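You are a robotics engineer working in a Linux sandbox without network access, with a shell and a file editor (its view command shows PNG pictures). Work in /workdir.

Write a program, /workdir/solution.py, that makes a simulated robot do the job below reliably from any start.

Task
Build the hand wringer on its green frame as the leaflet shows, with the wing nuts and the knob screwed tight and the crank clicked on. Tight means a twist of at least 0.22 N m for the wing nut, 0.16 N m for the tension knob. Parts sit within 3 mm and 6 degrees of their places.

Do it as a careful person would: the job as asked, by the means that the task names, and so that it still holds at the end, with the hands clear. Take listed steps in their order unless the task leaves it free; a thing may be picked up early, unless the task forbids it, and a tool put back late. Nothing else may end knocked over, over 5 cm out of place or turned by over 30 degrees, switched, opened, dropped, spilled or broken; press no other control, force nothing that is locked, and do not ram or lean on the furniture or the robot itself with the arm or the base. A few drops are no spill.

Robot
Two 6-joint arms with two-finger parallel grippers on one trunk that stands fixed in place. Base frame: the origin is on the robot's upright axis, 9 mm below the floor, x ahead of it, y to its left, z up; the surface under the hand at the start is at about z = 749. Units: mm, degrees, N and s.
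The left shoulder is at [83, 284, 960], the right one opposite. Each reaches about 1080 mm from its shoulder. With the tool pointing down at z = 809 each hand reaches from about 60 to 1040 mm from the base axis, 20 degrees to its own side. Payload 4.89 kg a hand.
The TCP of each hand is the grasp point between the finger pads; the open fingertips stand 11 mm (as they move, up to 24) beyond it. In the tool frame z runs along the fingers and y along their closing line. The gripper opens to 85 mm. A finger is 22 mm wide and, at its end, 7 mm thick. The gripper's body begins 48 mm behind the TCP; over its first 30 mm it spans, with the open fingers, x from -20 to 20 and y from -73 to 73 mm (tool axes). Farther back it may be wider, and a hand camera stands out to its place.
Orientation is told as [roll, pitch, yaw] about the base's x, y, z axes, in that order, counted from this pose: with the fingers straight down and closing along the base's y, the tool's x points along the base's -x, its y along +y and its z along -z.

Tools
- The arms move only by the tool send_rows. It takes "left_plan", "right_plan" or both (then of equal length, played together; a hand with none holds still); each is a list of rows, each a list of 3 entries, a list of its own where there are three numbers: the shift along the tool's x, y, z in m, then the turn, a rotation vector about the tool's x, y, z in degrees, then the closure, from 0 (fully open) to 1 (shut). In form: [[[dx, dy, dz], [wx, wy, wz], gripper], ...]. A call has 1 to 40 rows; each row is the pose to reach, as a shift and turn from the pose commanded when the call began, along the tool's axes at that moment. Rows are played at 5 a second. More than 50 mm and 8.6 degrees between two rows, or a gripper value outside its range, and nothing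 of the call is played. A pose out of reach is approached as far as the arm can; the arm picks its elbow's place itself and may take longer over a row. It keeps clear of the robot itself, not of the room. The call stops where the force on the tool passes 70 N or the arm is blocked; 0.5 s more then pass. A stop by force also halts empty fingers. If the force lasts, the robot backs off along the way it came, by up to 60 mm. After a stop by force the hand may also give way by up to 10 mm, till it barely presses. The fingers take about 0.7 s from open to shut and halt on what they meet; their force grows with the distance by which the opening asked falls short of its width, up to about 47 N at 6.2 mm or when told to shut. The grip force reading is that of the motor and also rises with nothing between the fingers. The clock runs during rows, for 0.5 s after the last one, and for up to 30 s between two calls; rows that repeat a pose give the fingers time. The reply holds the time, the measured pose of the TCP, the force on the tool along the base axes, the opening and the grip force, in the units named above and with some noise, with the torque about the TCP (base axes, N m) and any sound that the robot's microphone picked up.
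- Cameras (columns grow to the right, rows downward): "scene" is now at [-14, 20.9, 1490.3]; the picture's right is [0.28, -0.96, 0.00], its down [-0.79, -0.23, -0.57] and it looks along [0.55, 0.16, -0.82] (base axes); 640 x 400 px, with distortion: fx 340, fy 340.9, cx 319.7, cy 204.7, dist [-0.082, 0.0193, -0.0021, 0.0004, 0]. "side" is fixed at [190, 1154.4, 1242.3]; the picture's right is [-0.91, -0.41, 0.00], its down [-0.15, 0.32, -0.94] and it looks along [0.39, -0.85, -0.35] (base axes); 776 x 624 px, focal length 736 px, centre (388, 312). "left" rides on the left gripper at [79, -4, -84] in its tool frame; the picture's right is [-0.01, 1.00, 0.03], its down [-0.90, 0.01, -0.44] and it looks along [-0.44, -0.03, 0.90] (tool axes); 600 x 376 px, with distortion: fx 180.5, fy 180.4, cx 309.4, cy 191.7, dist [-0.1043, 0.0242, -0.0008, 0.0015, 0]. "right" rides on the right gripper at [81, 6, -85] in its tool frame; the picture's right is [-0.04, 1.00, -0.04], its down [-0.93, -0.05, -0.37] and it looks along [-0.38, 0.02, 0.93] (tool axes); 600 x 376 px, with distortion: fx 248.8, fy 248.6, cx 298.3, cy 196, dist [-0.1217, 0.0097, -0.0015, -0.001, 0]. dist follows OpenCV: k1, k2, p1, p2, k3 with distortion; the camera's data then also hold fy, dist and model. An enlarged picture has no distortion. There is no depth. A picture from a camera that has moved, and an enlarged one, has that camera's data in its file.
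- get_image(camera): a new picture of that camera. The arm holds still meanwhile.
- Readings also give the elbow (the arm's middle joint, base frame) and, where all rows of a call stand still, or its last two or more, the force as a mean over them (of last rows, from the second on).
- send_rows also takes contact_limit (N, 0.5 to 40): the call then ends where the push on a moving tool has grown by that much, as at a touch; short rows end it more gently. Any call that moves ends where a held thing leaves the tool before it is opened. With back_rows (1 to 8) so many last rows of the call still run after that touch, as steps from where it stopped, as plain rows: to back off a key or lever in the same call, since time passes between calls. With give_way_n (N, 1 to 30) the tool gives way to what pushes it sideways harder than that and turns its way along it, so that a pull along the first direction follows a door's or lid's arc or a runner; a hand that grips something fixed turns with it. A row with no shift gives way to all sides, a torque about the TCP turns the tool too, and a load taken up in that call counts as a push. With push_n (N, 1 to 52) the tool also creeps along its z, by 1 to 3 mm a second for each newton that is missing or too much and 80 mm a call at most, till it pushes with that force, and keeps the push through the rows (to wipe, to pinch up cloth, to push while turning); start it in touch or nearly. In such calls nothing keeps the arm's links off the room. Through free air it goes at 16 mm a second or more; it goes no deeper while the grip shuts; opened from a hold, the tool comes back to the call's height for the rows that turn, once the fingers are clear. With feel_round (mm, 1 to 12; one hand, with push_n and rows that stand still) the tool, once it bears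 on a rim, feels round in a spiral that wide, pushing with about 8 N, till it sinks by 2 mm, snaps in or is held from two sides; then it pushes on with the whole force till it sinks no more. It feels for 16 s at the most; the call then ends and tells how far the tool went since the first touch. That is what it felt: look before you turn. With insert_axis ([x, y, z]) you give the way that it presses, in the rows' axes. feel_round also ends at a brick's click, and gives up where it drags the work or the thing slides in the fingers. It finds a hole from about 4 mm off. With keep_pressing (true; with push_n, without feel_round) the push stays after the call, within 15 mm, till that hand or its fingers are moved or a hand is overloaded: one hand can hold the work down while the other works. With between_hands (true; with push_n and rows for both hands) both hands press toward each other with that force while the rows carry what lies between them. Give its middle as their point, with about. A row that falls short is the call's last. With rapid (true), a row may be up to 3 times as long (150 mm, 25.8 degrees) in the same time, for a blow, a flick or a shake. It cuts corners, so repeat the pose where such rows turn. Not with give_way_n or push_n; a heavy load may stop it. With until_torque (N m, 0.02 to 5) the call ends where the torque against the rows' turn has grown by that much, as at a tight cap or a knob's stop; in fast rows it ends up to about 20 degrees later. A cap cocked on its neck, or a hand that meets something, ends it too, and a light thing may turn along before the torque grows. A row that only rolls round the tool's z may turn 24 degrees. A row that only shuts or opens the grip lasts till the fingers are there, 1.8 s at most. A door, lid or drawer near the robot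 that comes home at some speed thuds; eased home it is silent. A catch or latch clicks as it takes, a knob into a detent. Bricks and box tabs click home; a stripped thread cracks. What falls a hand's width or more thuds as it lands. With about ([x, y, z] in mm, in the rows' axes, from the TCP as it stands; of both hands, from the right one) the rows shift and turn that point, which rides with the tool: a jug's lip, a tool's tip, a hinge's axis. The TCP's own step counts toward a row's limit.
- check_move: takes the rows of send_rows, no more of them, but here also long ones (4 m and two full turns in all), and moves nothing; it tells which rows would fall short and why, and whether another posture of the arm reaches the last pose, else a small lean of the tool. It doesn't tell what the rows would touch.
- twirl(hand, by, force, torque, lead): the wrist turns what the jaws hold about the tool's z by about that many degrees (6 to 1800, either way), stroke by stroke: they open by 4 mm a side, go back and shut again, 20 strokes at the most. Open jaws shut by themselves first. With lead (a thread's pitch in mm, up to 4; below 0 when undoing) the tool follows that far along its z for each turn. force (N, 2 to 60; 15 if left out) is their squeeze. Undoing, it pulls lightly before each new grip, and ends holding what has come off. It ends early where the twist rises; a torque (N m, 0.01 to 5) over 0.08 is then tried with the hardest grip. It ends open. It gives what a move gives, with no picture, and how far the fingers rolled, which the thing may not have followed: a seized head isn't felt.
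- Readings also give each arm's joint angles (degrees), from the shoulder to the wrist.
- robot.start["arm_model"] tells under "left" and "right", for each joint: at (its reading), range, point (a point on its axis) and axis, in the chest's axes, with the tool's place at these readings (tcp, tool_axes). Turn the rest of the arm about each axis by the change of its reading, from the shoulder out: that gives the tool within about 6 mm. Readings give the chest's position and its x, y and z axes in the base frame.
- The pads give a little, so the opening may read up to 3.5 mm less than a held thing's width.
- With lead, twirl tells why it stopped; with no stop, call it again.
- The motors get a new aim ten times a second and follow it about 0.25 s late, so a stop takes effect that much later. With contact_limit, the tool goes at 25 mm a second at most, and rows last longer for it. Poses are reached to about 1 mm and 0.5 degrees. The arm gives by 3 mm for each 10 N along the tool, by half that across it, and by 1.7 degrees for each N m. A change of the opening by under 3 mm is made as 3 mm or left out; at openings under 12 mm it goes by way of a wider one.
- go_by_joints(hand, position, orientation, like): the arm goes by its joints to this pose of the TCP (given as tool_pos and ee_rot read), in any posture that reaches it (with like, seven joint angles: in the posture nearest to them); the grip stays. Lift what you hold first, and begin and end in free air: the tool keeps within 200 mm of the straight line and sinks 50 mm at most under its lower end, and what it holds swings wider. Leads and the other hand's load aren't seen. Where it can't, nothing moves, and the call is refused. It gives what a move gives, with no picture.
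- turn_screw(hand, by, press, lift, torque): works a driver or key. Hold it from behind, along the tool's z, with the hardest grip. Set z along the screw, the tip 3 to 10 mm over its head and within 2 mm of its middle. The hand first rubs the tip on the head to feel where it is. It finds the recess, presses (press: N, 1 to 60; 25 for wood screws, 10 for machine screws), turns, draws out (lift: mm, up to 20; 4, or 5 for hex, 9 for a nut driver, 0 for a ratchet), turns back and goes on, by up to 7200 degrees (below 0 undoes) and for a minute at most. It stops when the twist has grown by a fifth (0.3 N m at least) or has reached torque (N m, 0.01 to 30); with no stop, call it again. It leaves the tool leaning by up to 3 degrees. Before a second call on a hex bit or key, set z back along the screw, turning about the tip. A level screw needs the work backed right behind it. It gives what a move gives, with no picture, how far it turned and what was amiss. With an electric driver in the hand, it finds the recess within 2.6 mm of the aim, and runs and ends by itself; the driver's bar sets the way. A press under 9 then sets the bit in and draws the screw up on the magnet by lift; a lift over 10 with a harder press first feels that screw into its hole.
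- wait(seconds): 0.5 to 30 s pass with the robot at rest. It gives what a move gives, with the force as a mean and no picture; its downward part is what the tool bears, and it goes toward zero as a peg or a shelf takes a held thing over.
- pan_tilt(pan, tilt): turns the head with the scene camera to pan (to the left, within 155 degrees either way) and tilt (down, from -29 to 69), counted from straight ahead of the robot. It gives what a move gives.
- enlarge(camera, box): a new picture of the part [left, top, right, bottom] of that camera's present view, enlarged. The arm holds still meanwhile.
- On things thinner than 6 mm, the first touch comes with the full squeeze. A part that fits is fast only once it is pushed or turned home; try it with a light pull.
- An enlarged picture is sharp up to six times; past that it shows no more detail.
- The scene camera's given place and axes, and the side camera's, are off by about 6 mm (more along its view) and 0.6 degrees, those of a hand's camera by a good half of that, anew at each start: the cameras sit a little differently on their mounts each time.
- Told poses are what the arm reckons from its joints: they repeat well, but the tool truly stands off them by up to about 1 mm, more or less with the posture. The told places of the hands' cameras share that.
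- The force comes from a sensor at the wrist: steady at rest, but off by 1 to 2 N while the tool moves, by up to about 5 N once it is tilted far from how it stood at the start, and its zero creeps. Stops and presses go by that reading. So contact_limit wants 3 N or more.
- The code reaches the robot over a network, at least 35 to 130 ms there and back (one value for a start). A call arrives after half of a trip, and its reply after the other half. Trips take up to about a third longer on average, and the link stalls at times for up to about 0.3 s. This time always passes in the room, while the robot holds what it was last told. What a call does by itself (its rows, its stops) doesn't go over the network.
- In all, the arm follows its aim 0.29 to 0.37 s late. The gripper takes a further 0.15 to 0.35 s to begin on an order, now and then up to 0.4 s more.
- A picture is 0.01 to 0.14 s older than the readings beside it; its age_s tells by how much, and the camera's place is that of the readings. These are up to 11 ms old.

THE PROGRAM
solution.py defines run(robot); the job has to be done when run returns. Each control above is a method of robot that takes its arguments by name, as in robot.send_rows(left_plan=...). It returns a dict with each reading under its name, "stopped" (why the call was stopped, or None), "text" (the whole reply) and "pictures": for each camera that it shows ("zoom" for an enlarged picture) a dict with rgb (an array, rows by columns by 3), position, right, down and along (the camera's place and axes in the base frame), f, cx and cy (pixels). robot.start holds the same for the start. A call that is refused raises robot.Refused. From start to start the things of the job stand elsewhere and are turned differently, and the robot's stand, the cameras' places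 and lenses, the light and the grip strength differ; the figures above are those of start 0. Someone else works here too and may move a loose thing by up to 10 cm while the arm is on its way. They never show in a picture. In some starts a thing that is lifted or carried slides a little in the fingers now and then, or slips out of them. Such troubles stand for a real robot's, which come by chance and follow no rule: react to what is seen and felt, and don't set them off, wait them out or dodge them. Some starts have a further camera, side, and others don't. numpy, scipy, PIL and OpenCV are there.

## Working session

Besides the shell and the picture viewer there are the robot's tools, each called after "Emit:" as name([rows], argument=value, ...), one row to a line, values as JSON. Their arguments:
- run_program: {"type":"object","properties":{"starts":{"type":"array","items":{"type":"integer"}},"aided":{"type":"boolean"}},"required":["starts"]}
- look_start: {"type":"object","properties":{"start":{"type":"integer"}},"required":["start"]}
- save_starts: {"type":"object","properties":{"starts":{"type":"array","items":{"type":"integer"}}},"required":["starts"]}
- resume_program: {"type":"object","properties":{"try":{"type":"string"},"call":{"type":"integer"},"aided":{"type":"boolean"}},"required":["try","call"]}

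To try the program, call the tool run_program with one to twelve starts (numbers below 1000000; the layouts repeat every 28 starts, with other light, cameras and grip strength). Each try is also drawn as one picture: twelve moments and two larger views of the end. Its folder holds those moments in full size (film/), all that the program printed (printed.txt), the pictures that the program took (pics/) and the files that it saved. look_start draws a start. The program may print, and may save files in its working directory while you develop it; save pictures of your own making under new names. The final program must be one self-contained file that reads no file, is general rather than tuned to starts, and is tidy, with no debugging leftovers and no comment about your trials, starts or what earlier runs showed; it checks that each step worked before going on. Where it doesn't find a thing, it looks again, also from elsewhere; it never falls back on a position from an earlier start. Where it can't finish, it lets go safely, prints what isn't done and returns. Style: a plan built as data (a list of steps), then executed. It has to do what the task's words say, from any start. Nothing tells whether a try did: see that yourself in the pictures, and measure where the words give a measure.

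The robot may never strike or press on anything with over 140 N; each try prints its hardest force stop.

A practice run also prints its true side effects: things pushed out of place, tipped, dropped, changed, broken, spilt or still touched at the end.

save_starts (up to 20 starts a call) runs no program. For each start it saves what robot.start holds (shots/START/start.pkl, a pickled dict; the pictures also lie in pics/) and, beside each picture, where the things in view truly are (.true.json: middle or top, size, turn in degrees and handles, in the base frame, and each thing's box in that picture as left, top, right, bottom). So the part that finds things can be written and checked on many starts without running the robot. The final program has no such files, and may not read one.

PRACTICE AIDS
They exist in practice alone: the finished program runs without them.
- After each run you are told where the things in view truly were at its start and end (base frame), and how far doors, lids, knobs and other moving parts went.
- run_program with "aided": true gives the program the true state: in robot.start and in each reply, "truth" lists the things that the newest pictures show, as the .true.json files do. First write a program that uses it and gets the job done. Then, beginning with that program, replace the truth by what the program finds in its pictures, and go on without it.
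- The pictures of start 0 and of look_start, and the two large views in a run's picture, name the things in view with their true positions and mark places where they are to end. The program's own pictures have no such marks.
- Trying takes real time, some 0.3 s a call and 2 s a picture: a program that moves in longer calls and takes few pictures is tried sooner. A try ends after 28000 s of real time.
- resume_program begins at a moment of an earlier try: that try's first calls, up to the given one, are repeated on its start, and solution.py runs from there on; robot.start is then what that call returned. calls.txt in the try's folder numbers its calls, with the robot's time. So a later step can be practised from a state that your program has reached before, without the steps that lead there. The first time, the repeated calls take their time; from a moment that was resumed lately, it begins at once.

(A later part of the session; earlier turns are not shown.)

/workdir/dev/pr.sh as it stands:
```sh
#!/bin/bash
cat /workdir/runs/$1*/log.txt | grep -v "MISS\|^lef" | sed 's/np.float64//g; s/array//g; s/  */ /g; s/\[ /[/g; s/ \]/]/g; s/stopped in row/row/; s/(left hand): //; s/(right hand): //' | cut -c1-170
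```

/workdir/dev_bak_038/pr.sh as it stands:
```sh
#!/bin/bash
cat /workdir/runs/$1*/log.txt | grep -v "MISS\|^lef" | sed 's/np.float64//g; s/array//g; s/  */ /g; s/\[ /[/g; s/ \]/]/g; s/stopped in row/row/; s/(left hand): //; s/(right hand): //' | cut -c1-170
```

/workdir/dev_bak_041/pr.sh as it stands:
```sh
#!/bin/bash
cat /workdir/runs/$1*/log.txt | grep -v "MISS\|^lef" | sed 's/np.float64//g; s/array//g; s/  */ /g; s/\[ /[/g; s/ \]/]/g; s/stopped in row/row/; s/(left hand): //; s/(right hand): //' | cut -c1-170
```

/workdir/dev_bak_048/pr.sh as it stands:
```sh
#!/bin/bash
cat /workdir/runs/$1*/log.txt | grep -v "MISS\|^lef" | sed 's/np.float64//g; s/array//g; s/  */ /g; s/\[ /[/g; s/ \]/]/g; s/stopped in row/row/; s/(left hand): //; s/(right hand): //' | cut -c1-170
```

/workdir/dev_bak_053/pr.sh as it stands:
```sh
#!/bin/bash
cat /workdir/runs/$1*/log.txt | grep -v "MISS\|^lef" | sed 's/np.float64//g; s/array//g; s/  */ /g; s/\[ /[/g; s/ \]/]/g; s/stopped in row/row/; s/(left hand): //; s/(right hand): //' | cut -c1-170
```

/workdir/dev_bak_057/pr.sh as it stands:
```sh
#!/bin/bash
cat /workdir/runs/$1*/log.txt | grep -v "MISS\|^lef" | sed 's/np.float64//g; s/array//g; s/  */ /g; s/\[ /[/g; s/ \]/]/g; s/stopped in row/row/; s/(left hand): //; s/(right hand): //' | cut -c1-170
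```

Emit:
run_program(starts=[343,344,345,346,347,348,349,350,351,352])

```text
start 343: the program ran to its end; ended at 1529 s after 665 calls; force stops 0; side effects: none; picture: runs/058_start343/film.png
truly, at the start (base frame, mm): drip pan middle [608.0, 129.0, 755.0], turned -94.0 degrees; pale bearing block middle [791.0, -33.0, 756.0], turned 98.0 degrees; dark bearing block middle [519.0, 475.0, 761.0], turned -43.0 degrees; coil spring middle [653.0, 243.0, 758.0], turned -65.0 degrees; feed board middle [738.0, 345.0, 750.0], turned -167.0 degrees; pale bearing block middle [506.0, -105.0, 756.0], turned -171.0 degrees; dark bearing block middle [741.0, -40.0, 761.0], turned -162.0 degrees; coil spring middle [617.0, 3.0, 758.0], turned 33.0 degrees; feed board middle [530.0, 196.0, 750.0], turned -87.0 degrees; grey roller middle [742.0, 471.0, 775.0], turned 68.0 degrees; white roller middle [762.0, 549.0, 775.0], turned 68.0 degrees; pressure bar middle [707.0, -206.0, 750.0], turned 168.0 degrees; top bridge middle [689.0, -333.0, 754.0], turned -12.0 degrees; gear guard middle [527.0, 379.0, 798.0], turned 111.0 degrees; wing nut middle [669.0, 131.0, 753.0], turned 47.0 degrees; wing nut middle [463.0, -333.0, 753.0], turned -149.0 degrees
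truly, at the end (base frame, mm): drip pan middle [735.0, 119.0, 763.0], turned 86.0 degrees; pale bearing block middle [726.0, 15.0, 814.0], turned 86.0 degrees; dark bearing block middle [743.0, 225.0, 889.0], turned -94.0 degrees; coil spring middle [726.0, 16.0, 909.0], turned -40.0 degrees; feed board middle [674.0, 124.0, 830.0], turned 86.0 degrees; pale bearing block middle [742.0, 225.0, 814.0], turned -94.0 degrees; dark bearing block middle [727.0, 15.0, 889.0], turned 86.0 degrees; coil spring middle [742.0, 225.0, 909.0], turned 30.0 degrees; feed board middle [795.0, 114.0, 830.0], turned 86.0 degrees; grey roller middle [733.0, 118.0, 826.0], turned -4.0 degrees; white roller middle [735.0, 127.0, 872.0], turned -4.0 degrees; pressure bar middle [734.0, 120.0, 929.0], turned 86.0 degrees; top bridge middle [735.0, 120.0, 952.0], turned 86.0 degrees; gear guard middle [745.0, 252.0, 848.0], turned -94.0 degrees; wing nut middle [752.0, 13.0, 965.0], turned -97.0 degrees; wing nut middle [716.0, 226.0, 965.0], turned -10.0 degrees
Fitting the pale bearing block: the fingers did not close on the pale bearing block.
Fitting the feed board: the feed board slipped from the fingers.
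The wringer is built.

start 344: the program ran to its end; ended at 1324 s after 612 calls; force stops 0; side effects: none; picture: runs/058_start344/film.png
truly, at the start (base frame, mm): drip pan middle [543.0, 204.0, 759.0], turned -88.0 degrees; pale bearing block middle [422.0, -402.0, 760.0], turned -94.0 degrees; dark bearing block middle [460.0, -355.0, 765.0], turned 37.0 degrees; coil spring middle [509.0, 7.0, 762.0], turned -98.0 degrees; feed board middle [578.0, -276.0, 754.0], turned 20.0 degrees; pale bearing block middle [428.0, 392.0, 760.0], turned 79.0 degrees; dark bearing block middle [473.0, -4.0, 765.0], turned -165.0 degrees; coil spring middle [735.0, 11.0, 762.0], turned -13.0 degrees; feed board middle [633.0, 333.0, 754.0], turned 167.0 degrees; grey roller middle [636.0, 424.0, 779.0], turned 83.0 degrees; white roller middle [637.0, 505.0, 779.0], turned 83.0 degrees; pressure bar middle [647.0, -384.0, 754.0], turned 21.0 degrees; top bridge middle [433.0, 146.0, 758.0], turned -91.0 degrees; gear guard middle [739.0, 588.0, 802.0], turned 24.0 degrees; wing nut middle [413.0, -126.0, 757.0], turned -133.0 degrees; wing nut middle [447.0, 346.0, 757.0], turned 19.0 degrees
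truly, at the end (base frame, mm): drip pan middle [630.0, 99.0, 767.0], turned -94.0 degrees; pale bearing block middle [622.0, -6.0, 818.0], turned -94.0 degrees; dark bearing block middle [636.0, 204.0, 893.0], turned 86.0 degrees; coil spring middle [636.0, 204.0, 913.0], turned -102.0 degrees; feed board middle [690.0, 94.0, 834.0], turned 86.0 degrees; pale bearing block middle [636.0, 204.0, 818.0], turned 86.0 degrees; dark bearing block middle [623.0, -6.0, 893.0], turned 86.0 degrees; coil spring middle [622.0, -6.0, 913.0], turned 13.0 degrees; feed board middle [569.0, 102.0, 834.0], turned 86.0 degrees; grey roller middle [629.0, 97.0, 830.0], turned -4.0 degrees; white roller middle [631.0, 106.0, 876.0], turned -4.0 degrees; pressure bar middle [630.0, 99.0, 933.0], turned 86.0 degrees; top bridge middle [630.0, 98.0, 956.0], turned -93.0 degrees; gear guard middle [638.0, 232.0, 852.0], turned -94.0 degrees; wing nut middle [649.0, -8.0, 969.0], turned -16.0 degrees; wing nut middle [610.0, 205.0, 969.0], turned 43.0 degrees
Fitting the drip pan: the fingers did not close on the drip pan.
The wringer is built.

start 345: the program ran to its end; ended at 1366 s after 626 calls; force stops 0; side effects: none; picture: runs/058_start345/film.png
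truly, at the start (base frame, mm): drip pan middle [709.0, 173.0, 756.0], turned -90.0 degrees; pale bearing block middle [564.0, 257.0, 756.0], turned -64.0 degrees; dark bearing block middle [679.0, -38.0, 762.0], turned 102.0 degrees; coil spring middle [604.0, -135.0, 759.0], turned -72.0 degrees; feed board middle [851.0, -229.0, 751.0], turned -174.0 degrees; pale bearing block middle [612.0, -42.0, 756.0], turned -64.0 degrees; dark bearing block middle [650.0, -218.0, 762.0], turned -162.0 degrees; coil spring middle [729.0, -115.0, 759.0], turned 165.0 degrees; feed board middle [855.0, 369.0, 751.0], turned -12.0 degrees; grey roller middle [729.0, 498.0, 776.0], turned 102.0 degrees; white roller middle [703.0, 574.0, 776.0], turned 102.0 degrees; pressure bar middle [897.0, -362.0, 751.0], turned 138.0 degrees; top bridge middle [580.0, 106.0, 755.0], turned -87.0 degrees; gear guard middle [582.0, 363.0, 799.0], turned -89.0 degrees; wing nut middle [732.0, -13.0, 754.0], turned -30.0 degrees; wing nut middle [682.0, -382.0, 754.0], turned 162.0 degrees
truly, at the end (base frame, mm): drip pan middle [810.0, 124.0, 764.0], turned 94.0 degrees; pale bearing block middle [815.0, 20.0, 814.0], turned -86.0 degrees; dark bearing block middle [802.0, 229.0, 890.0], turned 94.0 degrees; coil spring middle [815.0, 20.0, 910.0], turned -25.0 degrees; feed board middle [869.0, 128.0, 831.0], turned -86.0 degrees; pale bearing block middle [802.0, 229.0, 814.0], turned -86.0 degrees; dark bearing block middle [815.0, 20.0, 890.0], turned -86.0 degrees; coil spring middle [802.0, 229.0, 910.0], turned -176.0 degrees; feed board middle [749.0, 121.0, 831.0], turned -86.0 degrees; grey roller middle [810.0, 122.0, 827.0], turned 4.0 degrees; white roller middle [809.0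, 132.0, 872.0], turned 4.0 degrees; pressure bar middle [810.0, 125.0, 930.0], turned -86.0 degrees; top bridge middle [809.0, 124.0, 953.0], turned -87.0 degrees; gear guard middle [801.0, 257.0, 849.0], turned -86.0 degrees; wing nut middle [776.0, 227.0, 966.0], turned 100.0 degrees; wing nut middle [842.0, 21.0, 966.0], turned 130.0 degrees
The wringer is built.

start 346: the program ran to its end; ended at 1440 s after 618 calls; force stops 0; side effects: none; picture: runs/058_start346/film.png
truly, at the start (base frame, mm): drip pan middle [593.0, 278.0, 752.0], turned -86.0 degrees; pale bearing block middle [460.0, -10.0, 752.0], turned 86.0 degrees; dark bearing block middle [618.0, 487.0, 758.0], turned -45.0 degrees; coil spring middle [546.0, 146.0, 755.0], turned -111.0 degrees; feed board middle [675.0, -89.0, 747.0], turned 8.0 degrees; pale bearing block middle [765.0, -181.0, 752.0], turned -119.0 degrees; dark bearing block middle [506.0, 590.0, 758.0], turned 155.0 degrees; coil spring middle [495.0, 73.0, 755.0], turned -86.0 degrees; feed board middle [657.0, -282.0, 747.0], turned -174.0 degrees; grey roller middle [764.0, 624.0, 772.0], turned 102.0 degrees; white roller middle [738.0, 701.0, 772.0], turned 102.0 degrees; pressure bar middle [767.0, 447.0, 747.0], turned -20.0 degrees; top bridge middle [483.0, 230.0, 751.0], turned -92.0 degrees; gear guard middle [496.0, 382.0, 795.0], turned -81.0 degrees; wing nut middle [653.0, 51.0, 750.0], turned 163.0 degrees; wing nut middle [467.0, -248.0, 750.0], turned -148.0 degrees
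truly, at the end (base frame, mm): drip pan middle [709.0, 256.0, 760.0], turned 86.0 degrees; pale bearing block middle [715.0, 362.0, 810.0], turned 86.0 degrees; dark bearing block middle [716.0, 361.0, 886.0], turned -94.0 degrees; coil spring middle [715.0, 362.0, 906.0], turned -100.0 degrees; feed board middle [769.0, 252.0, 827.0], turned 86.0 degrees; pale bearing block middle [700.0, 152.0, 810.0], turned -94.0 degrees; dark bearing block middle [701.0, 152.0, 886.0], turned 86.0 degrees; coil spring middle [701.0, 152.0, 906.0], turned -60.0 degrees; feed board middle [647.0, 260.0, 827.0], turned -94.0 degrees; grey roller middle [707.0, 255.0, 822.0], turned -4.0 degrees; white roller middle [709.0, 264.0, 868.0], turned -4.0 degrees; pressure bar middle [708.0, 256.0, 926.0], turned 86.0 degrees; top bridge middle [708.0, 256.0, 949.0], turned 86.0 degrees; gear guard middle [718.0, 389.0, 845.0], turned -94.0 degrees; wing nut middle [726.0, 150.0, 962.0], turned -99.0 degrees; wing nut middle [689.0, 363.0, 962.0], turned -69.0 degrees
Fitting the top bridge: the top bridge slipped from the fingers.
The wringer is built.

start 347: the program ran to its end; ended at 2113 s after 875 calls; force stops 0; side effects: none; picture: runs/058_start347/film.png
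truly, at the start (base frame, mm): drip pan middle [479.0, 221.0, 756.0], turned 97.0 degrees; pale bearing block middle [479.0, -209.0, 756.0], turned -58.0 degrees; dark bearing block middle [495.0, 352.0, 762.0], turned 132.0 degrees; coil spring middle [685.0, 180.0, 759.0], turned -8.0 degrees; feed board middle [595.0, -114.0, 751.0], turned 7.0 degrees; pale bearing block middle [391.0, 77.0, 756.0], turned -42.0 degrees; dark bearing block middle [478.0, 34.0, 762.0], turned 115.0 degrees; coil spring middle [471.0, -307.0, 759.0], turned 14.0 degrees; feed board middle [619.0, -193.0, 751.0], turned 5.0 degrees; grey roller middle [559.0, 596.0, 776.0], turned 79.0 degrees; white roller middle [562.0, 677.0, 776.0], turned 78.0 degrees; pressure bar middle [623.0, 443.0, 751.0], turned -171.0 degrees; top bridge middle [364.0, 245.0, 755.0], turned -86.0 degrees; gear guard middle [448.0, 459.0, 799.0], turned -159.0 degrees; wing nut middle [357.0, 424.0, 754.0], turned -106.0 degrees; wing nut middle [545.0, 188.0, 753.0], turned 115.0 degrees
truly, at the end (base frame, mm): drip pan middle [599.0, 227.0, 764.0], turned -88.0 degrees; pale bearing block middle [602.0, 122.0, 814.0], turned 92.0 degrees; dark bearing block middle [602.0, 122.0, 890.0], turned 91.0 degrees; coil spring middle [602.0, 121.0, 910.0], turned 113.0 degrees; feed board middle [538.0, 225.0, 831.0], turned 92.0 degrees; pale bearing block middle [594.0, 332.0, 814.0], turned -87.0 degrees; dark bearing block middle [595.0, 332.0, 890.0], turned 92.0 degrees; coil spring middle [594.0, 331.0, 910.0], turned 61.0 degrees; feed board middle [479.0, 225.0, 751.0], turned 94.0 degrees; grey roller middle [599.0, 223.0, 827.0], turned 2.0 degrees; white roller middle [599.0, 232.0, 872.0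], turned 2.0 degrees; pressure bar middle [598.0, 226.0, 930.0], turned 92.0 degrees; top bridge middle [598.0, 227.0, 953.0], turned -88.0 degrees; gear guard middle [594.0, 360.0, 849.0], turned -88.0 degrees; wing nut middle [568.0, 331.0, 966.0], turned -62.0 degrees; wing nut middle [628.0, 123.0, 966.0], turned 89.0 degrees
Fitting the wing nut: the wing nut has to be taken in another way.
Fitting the wing nut: the wing nut slipped from the fingers.
Fitting the wing nut: the wing nut has to be taken in another way.
Fitting the feed board: the feed board slipped from the fingers.
Fitting the feed board: the feed board slipped from the fingers.
Fitting the feed board: the feed board slipped from the fingers.
Fitting the feed board: there is no room to take the feed board.
Fitting the feed board: there is no room to take the feed board.
Fitting the feed board: there is no room to take the feed board.
Fitting the feed board: there is no room to take the feed board.
Fitting the feed board: there is no room to take the feed board.
Fitting the feed board: there is no room to take the feed board.
Fitting the feed board: there is no room to take the feed board.
Fitting the feed board: there is no room to take the feed board.
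Fitting the feed board: there is no room to take the feed board.
Fitting the feed board: there is no room to take the feed board.
Fitting the feed board: there is no room to take the feed board.
Fitting the feed board: there is no room to take the feed board.
Fitting the feed board: there is no room to take the feed board.
Fitting the feed board: there is no room to take the feed board.
Not finished: feed board, crank.

start 348: the program ran to its end; ended at 1442 s after 626 calls; force stops 0; side effects: none; picture: runs/058_start348/film.png
truly, at the start (base frame, mm): drip pan middle [546.0, 256.0, 761.0], turned -85.0 degrees; pale bearing block middle [395.0, -232.0, 761.0], turned -93.0 degrees; dark bearing block middle [531.0, 409.0, 767.0], turned 47.0 degrees; coil spring middle [507.0, -243.0, 764.0], turned -73.0 degrees; feed board middle [671.0, -135.0, 756.0], turned 6.0 degrees; pale bearing block middle [450.0, 40.0, 761.0], turned 83.0 degrees; dark bearing block middle [596.0, 478.0, 767.0], turned 40.0 degrees; coil spring middle [516.0, 110.0, 764.0], turned -11.0 degrees; feed board middle [637.0, -272.0, 756.0], turned -41.0 degrees; grey roller middle [683.0, 605.0, 780.0], turned 80.0 degrees; white roller middle [687.0, 685.0, 780.0], turned 80.0 degrees; pressure bar middle [748.0, 483.0, 756.0], turned 173.0 degrees; top bridge middle [443.0, 220.0, 760.0], turned -93.0 degrees; gear guard middle [770.0, 405.0, 804.0], turned 51.0 degrees; wing nut middle [456.0, -12.0, 759.0], turned 133.0 degrees; wing nut middle [530.0, 69.0, 759.0], turned -24.0 degrees
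truly, at the end (base frame, mm): drip pan middle [666.0, 229.0, 769.0], turned -94.0 degrees; pale bearing block middle [671.0, 334.0, 819.0], turned -94.0 degrees; dark bearing block middle [671.0, 334.0, 895.0], turned 86.0 degrees; coil spring middle [658.0, 124.0, 914.0], turned -76.0 degrees; feed board middle [605.0, 233.0, 836.0], turned 86.0 degrees; pale bearing block middle [658.0, 125.0, 819.0], turned 86.0 degrees; dark bearing block middle [658.0, 124.0, 895.0], turned 87.0 degrees; coil spring middle [671.0, 334.0, 914.0], turned -3.0 degrees; feed board middle [725.0, 225.0, 836.0], turned 86.0 degrees; grey roller middle [666.0, 227.0, 831.0], turned -4.0 degrees; white roller middle [666.0, 237.0, 877.0], turned -4.0 degrees; pressure bar middle [666.0, 229.0, 934.0], turned 86.0 degrees; top bridge middle [665.0, 229.0, 958.0], turned -93.0 degrees; gear guard middle [674.0, 362.0, 854.0], turned -93.0 degrees; wing nut middle [685.0, 122.0, 971.0], turned 82.0 degrees; wing nut middle [646.0, 335.0, 971.0], turned -69.0 degrees
Fitting the drip pan: the fingers did not close on the drip pan.
The wringer is built.

start 349: the program ran to its end; ended at 1658 s after 693 calls; force stops 0; side effects: none; picture: runs/058_start349/film.png
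truly, at the start (base frame, mm): drip pan middle [428.0, 300.0, 745.0], turned -81.0 degrees; pale bearing block middle [612.0, 77.0, 745.0], turned 177.0 degrees; dark bearing block middle [274.0, 592.0, 751.0], turned 155.0 degrees; coil spring middle [343.0, 13.0, 748.0], turned -123.0 degrees; feed board middle [565.0, -16.0, 740.0], turned -3.0 degrees; pale bearing block middle [415.0, 141.0, 745.0], turned -18.0 degrees; dark bearing block middle [349.0, 614.0, 751.0], turned -2.0 degrees; coil spring middle [299.0, 144.0, 748.0], turned 83.0 degrees; feed board middle [562.0, -99.0, 740.0], turned 6.0 degrees; grey roller middle [528.0, 669.0, 765.0], turned 96.0 degrees; white roller middle [507.0, 748.0, 765.0], turned 95.0 degrees; pressure bar middle [527.0, 596.0, 740.0], turned 0.0 degrees; top bridge middle [316.0, 330.0, 744.0], turned -90.0 degrees; gear guard middle [585.0, 494.0, 788.0], turned 169.0 degrees; wing nut middle [479.0, -203.0, 743.0], turned 79.0 degrees; wing nut middle [630.0, 148.0, 743.0], turned 65.0 degrees
truly, at the end (base frame, mm): drip pan middle [532.0, 329.0, 753.0], turned 96.0 degrees; pale bearing block middle [519.0, 433.0, 803.0], turned -84.0 degrees; dark bearing block middle [542.0, 224.0, 879.0], turned 96.0 degrees; coil spring middle [542.0, 224.0, 899.0], turned -69.0 degrees; feed board middle [592.0, 335.0, 820.0], turned -84.0 degrees; pale bearing block middle [542.0, 224.0, 803.0], turned 96.0 degrees; dark bearing block middle [519.0, 433.0, 879.0], turned -84.0 degrees; coil spring middle [519.0, 433.0, 899.0], turned 105.0 degrees; feed board middle [472.0, 322.0, 820.0], turned 96.0 degrees; grey roller middle [532.0, 327.0, 816.0], turned 6.0 degrees; white roller middle [531.0, 335.0, 861.0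], turned 6.0 degrees; pressure bar middle [532.0, 328.0, 919.0], turned -84.0 degrees; top bridge middle [531.0, 328.0, 942.0], turned -84.0 degrees; gear guard middle [517.0, 461.0, 838.0], turned -84.0 degrees; wing nut middle [494.0, 430.0, 955.0], turned 133.0 degrees; wing nut middle [568.0, 226.0, 955.0], turned 92.0 degrees
Fitting the wing nut: the fingers did not close on the wing nut.
Fitting the wing nut: stopped in row 1 (right hand): the held thing left the tool; the commanded pose is now the measured one.
Fitting the wing nut: the wing nut is not where it was.
The wringer is built.

start 350: the program ran to its end; ended at 1572 s after 700 calls; force stops 0; side effects: none; picture: runs/058_start350/film.png
truly, at the start (base frame, mm): drip pan middle [690.0, 285.0, 752.0], turned -98.0 degrees; pale bearing block middle [661.0, 49.0, 753.0], turned 32.0 degrees; dark bearing block middle [580.0, -16.0, 758.0], turned 12.0 degrees; coil spring middle [658.0, -31.0, 755.0], turned 147.0 degrees; feed board middle [802.0, -60.0, 747.0], turned -22.0 degrees; pale bearing block middle [726.0, 409.0, 753.0], turned -35.0 degrees; dark bearing block middle [665.0, 119.0, 758.0], turned 148.0 degrees; coil spring middle [590.0, 57.0, 755.0], turned -122.0 degrees; feed board middle [787.0, -146.0, 747.0], turned -9.0 degrees; grey roller middle [711.0, 613.0, 772.0], turned 83.0 degrees; white roller middle [711.0, 693.0, 772.0], turned 83.0 degrees; pressure bar middle [843.0, 465.0, 747.0], turned -2.0 degrees; top bridge middle [556.0, 276.0, 751.0], turned -96.0 degrees; gear guard middle [600.0, 446.0, 795.0], turned -3.0 degrees; wing nut middle [650.0, 489.0, 750.0], turned 17.0 degrees; wing nut middle [571.0, -207.0, 750.0], turned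 77.0 degrees
truly, at the end (base frame, mm): drip pan middle [782.0, 268.0, 760.0], turned -94.0 degrees; pale bearing block middle [789.0, 373.0, 811.0], turned 86.0 degrees; dark bearing block middle [789.0, 373.0, 886.0], turned 86.0 degrees; coil spring middle [774.0, 164.0, 906.0], turned 173.0 degrees; feed board middle [842.0, 264.0, 827.0], turned -94.0 degrees; pale bearing block middle [773.0, 164.0, 811.0], turned -94.0 degrees; dark bearing block middle [774.0, 164.0, 886.0], turned 86.0 degrees; coil spring middle [789.0, 373.0, 906.0], turned -112.0 degrees; feed board middle [721.0, 273.0, 827.0], turned 86.0 degrees; grey roller middle [780.0, 266.0, 823.0], turned -4.0 degrees; white roller middle [782.0, 276.0, 868.0], turned -4.0 degrees; pressure bar middle [782.0, 268.0, 926.0], turned 86.0 degrees; top bridge middle [782.0, 268.0, 949.0], turned -94.0 degrees; gear guard middle [792.0, 401.0, 845.0], turned -94.0 degrees; wing nut middle [799.0, 161.0, 962.0], turned -97.0 degrees; wing nut middle [763.0, 375.0, 962.0], turned -71.0 degrees
Fitting the grey roller: the grey roller slipped from the fingers.
Fitting the top bridge: the top bridge is not where it was.
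Fitting the wing nut: the wing nut has to be taken in another way.
The wringer is built.

start 351: the program ran to its end; ended at 1298 s after 582 calls; force stops 0; side effects: none; picture: runs/058_start351/film.png
truly, at the start (base frame, mm): drip pan middle [525.0, 44.0, 751.0], turned -85.0 degrees; pale bearing block middle [493.0, 224.0, 751.0], turned -43.0 degrees; dark bearing block middle [415.0, -29.0, 757.0], turned 135.0 degrees; coil spring middle [552.0, 173.0, 754.0], turned 3.0 degrees; feed board middle [692.0, -105.0, 746.0], turned -91.0 degrees; pale bearing block middle [475.0, -192.0, 751.0], turned -52.0 degrees; dark bearing block middle [523.0, -272.0, 757.0], turned -23.0 degrees; coil spring middle [465.0, -346.0, 754.0], turned -3.0 degrees; feed board middle [750.0, 344.0, 746.0], turned 175.0 degrees; grey roller middle [604.0, 513.0, 771.0], turned 62.0 degrees; white roller middle [633.0, 588.0, 771.0], turned 62.0 degrees; pressure bar middle [605.0, -369.0, 746.0], turned -163.0 degrees; top bridge middle [410.0, 138.0, 750.0], turned -89.0 degrees; gear guard middle [468.0, 308.0, 794.0], turned -139.0 degrees; wing nut middle [424.0, -131.0, 749.0], turned -2.0 degrees; wing nut middle [554.0, 277.0, 749.0], turned -106.0 degrees
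truly, at the end (base frame, mm): drip pan middle [646.0, 124.0, 759.0], turned -95.0 degrees; pale bearing block middle [654.0, 229.0, 809.0], turned 85.0 degrees; dark bearing block middle [654.0, 229.0, 885.0], turned 85.0 degrees; coil spring middle [654.0, 228.0, 905.0], turned 28.0 degrees; feed board middle [704.0, 117.0, 826.0], turned -95.0 degrees; pale bearing block middle [634.0, 20.0, 809.0], turned -95.0 degrees; dark bearing block middle [634.0, 20.0, 885.0], turned -95.0 degrees; coil spring middle [635.0, 20.0, 905.0], turned 6.0 degrees; feed board middle [584.0, 129.0, 826.0], turned 85.0 degrees; grey roller middle [645.0, 122.0, 822.0], turned -5.0 degrees; white roller middle [646.0, 131.0, 867.0], turned -5.0 degrees; pressure bar middle [645.0, 123.0, 925.0], turned -95.0 degrees; top bridge middle [645.0, 124.0, 948.0], turned -95.0 degrees; gear guard middle [657.0, 256.0, 844.0], turned -95.0 degrees; wing nut middle [661.0, 17.0, 961.0], turned 140.0 degrees; wing nut middle [628.0, 231.0, 961.0], turned -68.0 degrees
Fitting the drip pan: the drip pan slipped from the fingers.
Fitting the coil spring: the fingers did not close on the coil spring.
The wringer is built.

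start 352: the program ran to its end; ended at 1493 s after 657 calls; force stops 0; side effects: none; picture: runs/058_start352/film.png
truly, at the start (base frame, mm): drip pan middle [378.0, 194.0, 744.0], turned -85.0 degrees; pale bearing block middle [419.0, 35.0, 745.0], turned 5.0 degrees; dark bearing block middle [227.0, 467.0, 750.0], turned 92.0 degrees; coil spring middle [276.0, -124.0, 747.0], turned -35.0 degrees; feed board middle [531.0, -154.0, 739.0], turned 17.0 degrees; pale bearing block middle [399.0, -19.0, 745.0], turned -170.0 degrees; dark bearing block middle [469.0, 362.0, 750.0], turned 13.0 degrees; coil spring middle [299.0, -76.0, 747.0], turned -68.0 degrees; feed board middle [499.0, -271.0, 739.0], turned 4.0 degrees; grey roller middle [521.0, 466.0, 764.0], turned 103.0 degrees; white roller middle [493.0, 542.0, 764.0], turned 103.0 degrees; pressure bar middle [312.0, 700.0, 739.0], turned 179.0 degrees; top bridge middle [292.0, 107.0, 743.0], turned -90.0 degrees; gear guard middle [251.0, 336.0, 787.0], turned -31.0 degrees; wing nut middle [576.0, 32.0, 742.0], turned 90.0 degrees; wing nut middle [461.0, -341.0, 742.0], turned 118.0 degrees
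truly, at the end (base frame, mm): drip pan middle [505.0, 183.0, 752.0], turned 95.0 degrees; pale bearing block middle [513.0, 79.0, 803.0], turned -85.0 degrees; dark bearing block middle [513.0, 79.0, 878.0], turned 95.0 degrees; coil spring middle [513.0, 79.0, 898.0], turned -74.0 degrees; feed board middle [564.0, 189.0, 819.0], turned 95.0 degrees; pale bearing block middle [494.0, 289.0, 803.0], turned -85.0 degrees; dark bearing block middle [494.0, 289.0, 878.0], turned 95.0 degrees; coil spring middle [495.0, 289.0, 898.0], turned -2.0 degrees; feed board middle [443.0, 178.0, 819.0], turned 95.0 degrees; grey roller middle [505.0, 182.0, 815.0], turned 5.0 degrees; white roller middle [504.0, 192.0, 861.0], turned 5.0 degrees; pressure bar middle [504.0, 184.0, 918.0], turned 95.0 degrees; top bridge middle [504.0, 184.0, 941.0], turned -85.0 degrees; gear guard middle [492.0, 316.0, 837.0], turned -85.0 degrees; wing nut middle [539.0, 81.0, 954.0], turned 69.0 degrees; wing nut middle [469.0, 286.0, 954.0], turned 161.0 degrees
Fitting the coil spring: the coil spring does not show in its place.
The wringer is built.
```

```bash
cd /workdir/dev; ./pr.sh 058_start347 | awk '/^DONE tension/{buf=""} {buf=buf"\n"$0} END{print buf}' | grep -v "sightings\|best pose" | cut -c1-200 | head -60; ls ../runs/058_start347/*.jpg | tail -8
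```

```text
DONE tension knob 622 1341.9 1453 139
 locate feed board right 1.0 [0.24 0.42 -0.56 0. 0. 0.07]
 grip False 52.0 52 [0.62 0.62 -1.37 -0.4 0.08 0.16] [-0.3 0.2 0.]
 locate feed board right 0.97 [0.63 -0.03 -0.32 -0.03 0. -0.47]
== feed board right 0.0 22
 in hand [0.9, 0.9, 0.9, 0.9, 0.9, 0.9] 0.98 [-0.12 -0.07 0.21 0.06 -0.12 -0.18 0.07] 
 SLIP 633 row 5 the held thing left the tool; 27.6 52.0 [513.6 223. 905.2] [-104.65 415.23 154.81]
Fitting the feed board: the feed board slipped from the fingers.
 in guides 0.43 [-2.57 -0.83 -2.13 1.92 10.39 -1.02] 
 inspect feed board 0.99 0.8 [478.41 224.34 750.72] [-0. 0. 1.] 
 locate feed board right 1.0 [-0. 0.2 -0.43 -0. 0. 0.05]
 grip False 52.0 52 [-0.1 0.28 -0.37 0.12 -0.08 0.03] [-0.4 0.2 0.6]
 locate feed board right 0.94 [0.25 0.21 -0.36 -0.03 0. -0.34]
 SLIP 660 row 3 the held thing left the tool; 41.2 52.0 [594.5 -114.1 811.8] [0.1 -0.04 61.45]
Fitting the feed board: the feed board slipped from the fingers.
 inspect feed board 0.99 0.82 [594.27 -113.26 750.54] [0. -0. 1.] 
 locate feed board right 1.0 [0.67 -0.57 -0.21 -0.01 0. 0.03]
 grip False 52.0 52 [0.06 0.05 -0.04 -0.09 0.11 0.02] [-0.5 -0.5 0.7]
 locate feed board right 0.98 [0.03 0.39 -0.41 -0.03 0. -0.04]
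 SLIP 681 row 3 the held thing left the tool; 36.4 52.0 [594.5 -112.3 800.2] [0.13 0.24 50.28]
Fitting the feed board: the feed board slipped from the fingers.
 inspect feed board 1.0 0.81 [592.04 -107.92 750.55] [0. -0. 1.] 
 locate feed board right 1.0 [0.24 -0.34 -0.21 -0.01 0. 0.05]
 grip False 52.0 52 [0.25 -0.03 -0.04 -0.09 0.11 -0.] [-0.4 -0.3 0.3]
 locate feed board right 0.98 [0.12 0.3 0.02 -0.03 0. -0.09]
== feed board right 0.0 22
 in hand [0.91, 0.91, 0.91, 0.91, 0.91, 0.91] 0.97 [-0.34 -0.3 0.02 0.03 -0.03 -0.05 0.15] 
 in hand [0.88, 0.88, 0.88, 0.88, 0.88, 0.88] 0.95 [-0.02 0.03 0.14 -0.09 -0.05 -0.02 0.03] 
 guide 0.99 [0.52 -0.03 0. -0. 0. -0.01]
 touch True [-0.7 -0.34 -2.48] [-0.14 -0.06 0.03] [-0.6 -0.4 0.9] [0.04 0.06 0.02]
 let go 58.0 [-0.5 -0.2 0.6] None
 seated 0.97 0.35 [-0.13 0.1 -0.34 -0.05 -0.08 0.09] 
DONE feed board 714 1594.6 1685 184
Fitting the feed board: there is no room to take the feed board.
 inspect feed board 1.0 0.8 [478.48 224.3 750.61] [-0. -0. 1.] 
Fitting the feed board: there is no room to take the feed board.
 inspect feed board 0.99 0.8 [478.57 224.42 750.62] [-0. -0. 1.] 
Fitting the feed board: there is no room to take the feed board.
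 inspect feed board 0.99 0.8 [478.58 224.32 750.54] [0. -0. 1.] 
Fitting the feed board: there is no room to take the feed board.
 inspect feed board 0.99 0.8 [478.35 224.2 750.57] [-0. -0. 1.] 
Fitting the feed board: there is no room to take the feed board.
 inspect feed board 0.99 0.79 [478.48 224.25 750.43] [-0. -0. 1.] 
Fitting the feed board: there is no room to take the feed board.
 inspect feed board 0.99 0.79 [478.63 224.26 750.4] [0. -0. 1.] 
Fitting the feed board: there is no room to take the feed board.
 inspect feed board 0.99 0.8 [478.38 224.14 750.71] [-0. -0. 1.] 
Fitting the feed board: there is no room to take the feed board.
 inspect feed board 0.99 0.8 [478.45 224.35 750.75] [-0. -0. 1.] 
Fitting the feed board: there is no room to take the feed board.
 inspect feed board 0.99 0.8 [478.42 224.25 750.48] [-0. 0. 1.] 
Fitting the feed board: there is no room to take the feed board.
 inspect feed board 0.99 0.8 [478.43 224.43 750.58] [-0. -0. 1.] 
Fitting the feed board: there is no room to take the feed board.
 inspect feed board 0.99 0.81 [478.42 224.36 750.74] [-0. -0. 1.] 
Fitting the feed board: there is no room to take the feed board.
 inspect feed board 0.99 0.8 [478.47 224.43 750.5] [-0. -0. 1.] 
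Fitting the feed board: there is no room to take the feed board.
 inspect feed board 1.0 0.8 [478.54 224.27 750.6] [-0. -0. 1.] 
../runs/058_start347/d787_inspect_feed_board.jpg
../runs/058_start347/d799_inspect_feed_board.jpg
../runs/058_start347/d811_inspect_feed_board.jpg
../runs/058_start347/d823_inspect_feed_board.jpg
../runs/058_start347/d835_inspect_feed_board.jpg
../runs/058_start347/d847_inspect_feed_board.jpg
../runs/058_start347/d859_inspect_feed_board.jpg
../runs/058_start347/d871_inspect_feed_board.jpg
```

View /workdir/runs/058_start347/film.png

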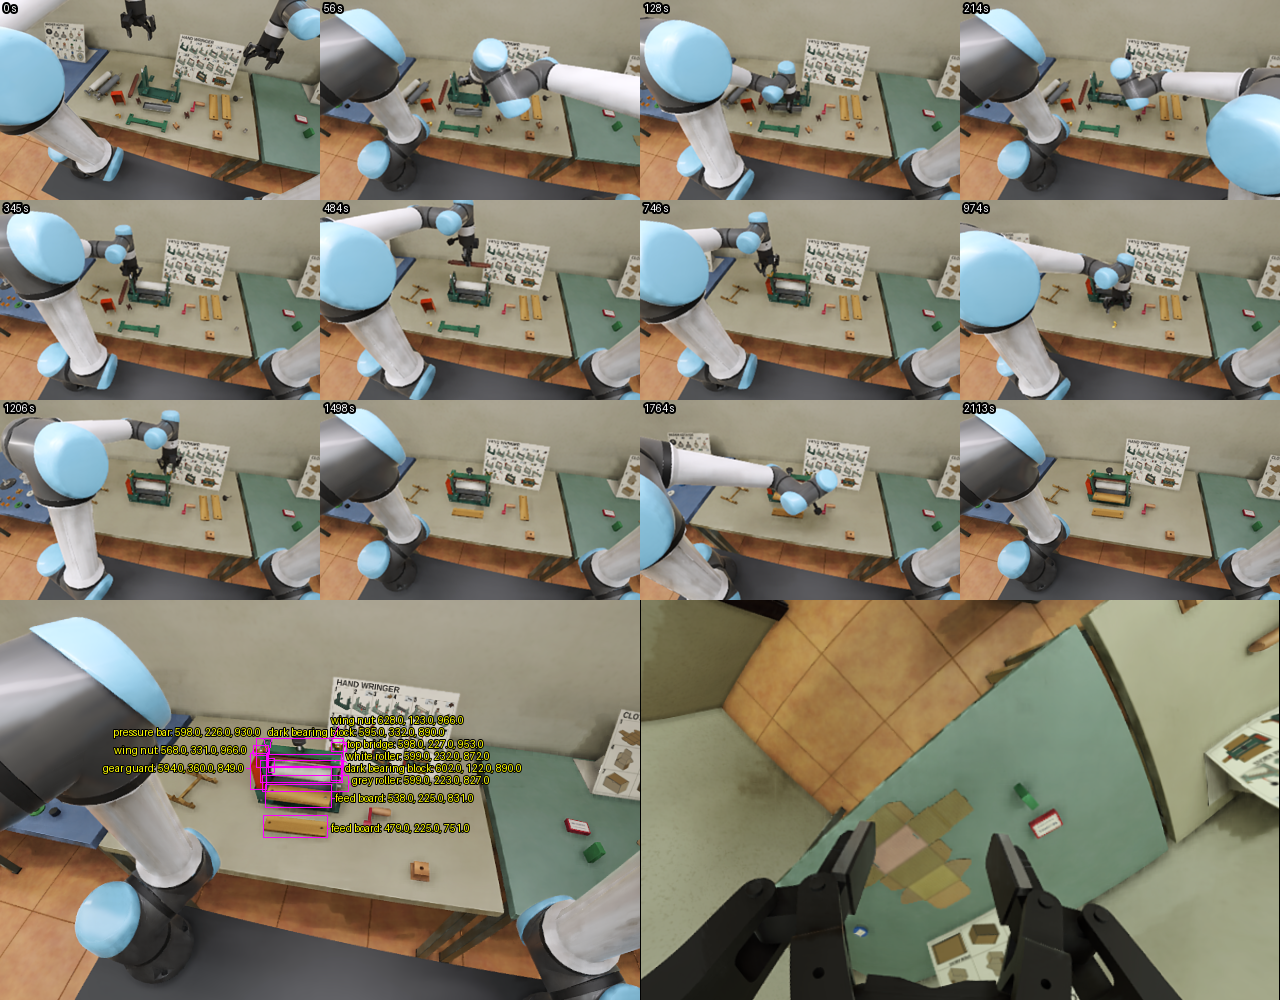

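```bash
cd /workdir/runs && for d in 03[3-9]_* 04* 05*; do if ! grep -q "The wringer is built" $d/printed.txt 2>/dev/null; then echo "$d $(grep -c 'let drop' $d/printed.txt) | $(grep '^Fitting' $d/printed.txt | tail -1 | cut -c1-110)"; fi; done; ls -d 03[3-9]_* 04* 05* | wc -l
```

```text
033_start209 0 | 
033_start210 0 | 
033_start211 0 | 
033_start212 0 | 
033_start213 0 | 
033_start214 0 | 
033_start215 0 | 
033_start216 0 | 
036_start204 0 | 
036_start211 0 | 
036_start214 0 | 
036_start215 0 | 
036_start222 0 | 
036_start223 0 | 
037_start245 0 | Fitting the wing nut: no wing nut is in sight.
039_start242 0 | Fitting the drip pan: no hand gets to the place of the drip pan.
040_start251 0 | 
040_start253 0 | 
040_start254 0 | 
040_start261 0 | 
041_start257 0 | 
041_start259 0 | 
041_start264 0 | 
042_start270 0 | Fitting the drip pan: no drip pan is in sight.
046_start115 0 | 
046_start270 0 | 
046_start5033 0 | 
046_start5044 0 | 
047_start273 0 | Fitting the wing nut: there is no room to take the wing nut.
050_start297 0 | Fitting the crank: the crank does not come to hang down.
054_start319 0 | 
054_start324 0 | 
054_start325 0 | 
054_start326 0 | 
055_start319 0 | 
055_start326 0 | 
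056_start319 0 | Fitting the tension knob: the tension knob is not screwed down.
056_start326 0 | Fitting the pale bearing block: the pale bearing block has slid too far in the fingers.
058_start347 0 | Fitting the feed board: there is no room to take the feed board.
167
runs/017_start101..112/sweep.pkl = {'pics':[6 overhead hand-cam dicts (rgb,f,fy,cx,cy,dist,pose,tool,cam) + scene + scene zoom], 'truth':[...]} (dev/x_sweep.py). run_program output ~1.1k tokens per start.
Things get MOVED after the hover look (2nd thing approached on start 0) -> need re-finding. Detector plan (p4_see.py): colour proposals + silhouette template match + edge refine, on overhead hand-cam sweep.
[ctx3] leaflet = A3 420x297 leaning back 30 deg (top 150 behind foot, 258 high); grid lines: x -201..201 step 67.2, from foot 8, 94.5, 182, 269 along slope. cradle = H: rails at y=+-55 (10 wide), x +-72, ~14 high; rollers 80 apart.
```

```bash
cd /workdir/dev && cat t_draw.py; grep -n "^def distance" -A22 p1_geom.py; grep -n "^class Shape" -A48 p1_geom.py | head -110
```

```text
# offline: nuts rolled at random places near the frame; count moves
exec(open('/workdir/dev/t_plan.py').read().split("if __name__")[0])
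rng=np.random.default_rng(int(sys.argv[2])); f=sys.argv[1]
for trial in range(int(sys.argv[3])):
    w=world(f); n=w.of(NUT,'loose')[0]; LOG.clear()
    for t in w.of(NUT,'loose')[1:]: w.things.remove(t)
    while trial:
        p=w.frame.pose[:2,3]+rng.uniform((-130,-200),(190,230))
        n.pose=shift(*p,w.table)@turn(z=rng.uniform(0,360))@NUT.faces[2]
        if all(distance(NUT.shape,n.pose,t.kind.shape,t.pose,5)>=5 for t in w.things if t is not n): break
    step=[s for s in PLAN if s.kind is NUT and not any(w.is_at(t,s) for t in w.of(NUT,'fitted'))][0]
    at=(n.centre-w.frame.centre)[:2].round(); t0=time.process_time()
    try: w.start(step)
    except Trouble as e: LOG.append('FAIL %s'%e)
    _say(at,' '.join(LOG),round(time.process_time()-t0))
176:def distance(shape, pose, other, other_pose, limit):
177-    """About how far two shapes are apart, up to the limit; negative where they overlap."""
178-    T = inv(other_pose) @ pose
179-    if np.linalg.norm(apply(T, shape.centre) - other.centre) < shape.radius + other.radius + limit:
180-        for a, b, U in ((shape, other, T), (other, shape, inv(T))):
181-            points = apply(U, a.skin)
182-            points = points[((points > b.low - limit) & (points < b.high + limit)).all(1)]
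183-            if len(points):
184-                limit = min(limit, -b.depth(points).max())
185-    return limit
186-
187-
188-# ---------------------------------------------------------------- pictures
189-
190-class Picture:
191-    """A picture with its camera. A hand's picture keeps the tool's pose, so the camera's mount can be corrected."""
192-
193-    def __init__(self, data, pose=None, tool=None):
194-        self.rgb = data["rgb"]
195-        self.height, self.width = self.rgb.shape[:2]
196-        self.f = np.array([data["f"], data.get("fy", data["f"])], float)
197-        self.centre = np.array([data["cx"], data["cy"]], float)
198-        self.dist = None if data.get("dist") is None else np.array(data["dist"], float)
104:class Shape:
105-    """A union of convex solids, with the rims of its holes, and points strewn along its edges."""
106-
107-    def __init__(self, solids, rims=(), step=2.0):
108-        self.solids = solids
109-        self.corners = np.vstack(list(solids) + [ring for ring, _ in rims])
110-        planes, edges, first = [], [], 0
111-        for k, solid in enumerate(solids):
112-            hull = ConvexHull(solid)
113-            planes.append(np.unique(hull.equations.round(5), axis=0))
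114-            for i, (triangle, others) in enumerate(zip(hull.simplices, hull.neighbors)):
115-                for opposite, j in enumerate(others):
116-                    n1, n2 = hull.equations[i, :3], hull.equations[j, :3]
117-                    if i < j and n1 @ n2 < 0.9995:
118-                        edges.append((*(np.delete(triangle, opposite) + first), k, *n1, *n2))
119-            first += len(solid)
120-        for ring, normal in rims:
121-            edges += [(first + i, first + (i + 1) % len(ring), -1, *normal, *normal) for i in range(len(ring))]
122-            first += len(ring)
123-        self.planes = np.vstack(planes)
124-        self.starts = np.cumsum([0] + [len(p) for p in planes[:-1]])
125-        self._strew(np.array(edges), step)
126-        self.low, self.high = self.corners.min(0), self.corners.max(0)
127-        self.centre = (self.low + self.high) / 2
128-        self.radius = np.linalg.norm(self.corners - self.centre, axis=1).max()
129-        skin = np.vstack([self.corners, self.points])
130-        self.skin = skin[np.unique(np.round(skin / 4), axis=0, return_index=True)[1]]
131-
132-    def _strew(self, edges, step):
133-        ends = edges[:, :2].astype(int)
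134-        length = np.linalg.norm(self.corners[ends[:, 1]] - self.corners[ends[:, 0]], axis=1)
135-        count = np.maximum(1, np.round(length / step)).astype(int)
136-        which = np.repeat(np.arange(len(edges)), count)
137-        part = np.concatenate([(np.arange(n) + 0.5) / n for n in count])
138-        a, b = self.corners[ends[which, 0]], self.corners[ends[which, 1]]
139-        points, n1, n2 = a + (b - a) * part[:, None], edges[which, 3:6], edges[which, 6:9]
140-        rim = edges[which, 2] < 0
141-        off1 = self.depth(points + 0.1 * unit(n1 - n2) + 0.02 * n1) > 0
142-        off2 = self.depth(points + 0.1 * unit(n2 - n1) + 0.02 * n2) > 0
143-        ahead = self.depth(points + 0.1 * unit(n1 + n2)) > 0
144-        keep = rim | ~(off1 | off2) | ((off1 != off2) & ahead)
145-        self.points, self.along = points[keep], unit(b - a)[keep]
146-        self.n1, self.n2 = n1[keep], n2[keep]
147-        self.sharp = (rim | ((n1 * n2).sum(1) < 0.87))[keep]
148-        self.weight = (length / count / step)[which][keep]
149-
150-    def depth(self, points):
151-        """How deep each point lies inside the shape (negative outside)."""
152-        height = points @ self.planes[:, :3].T + self.planes[:, 3]
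```

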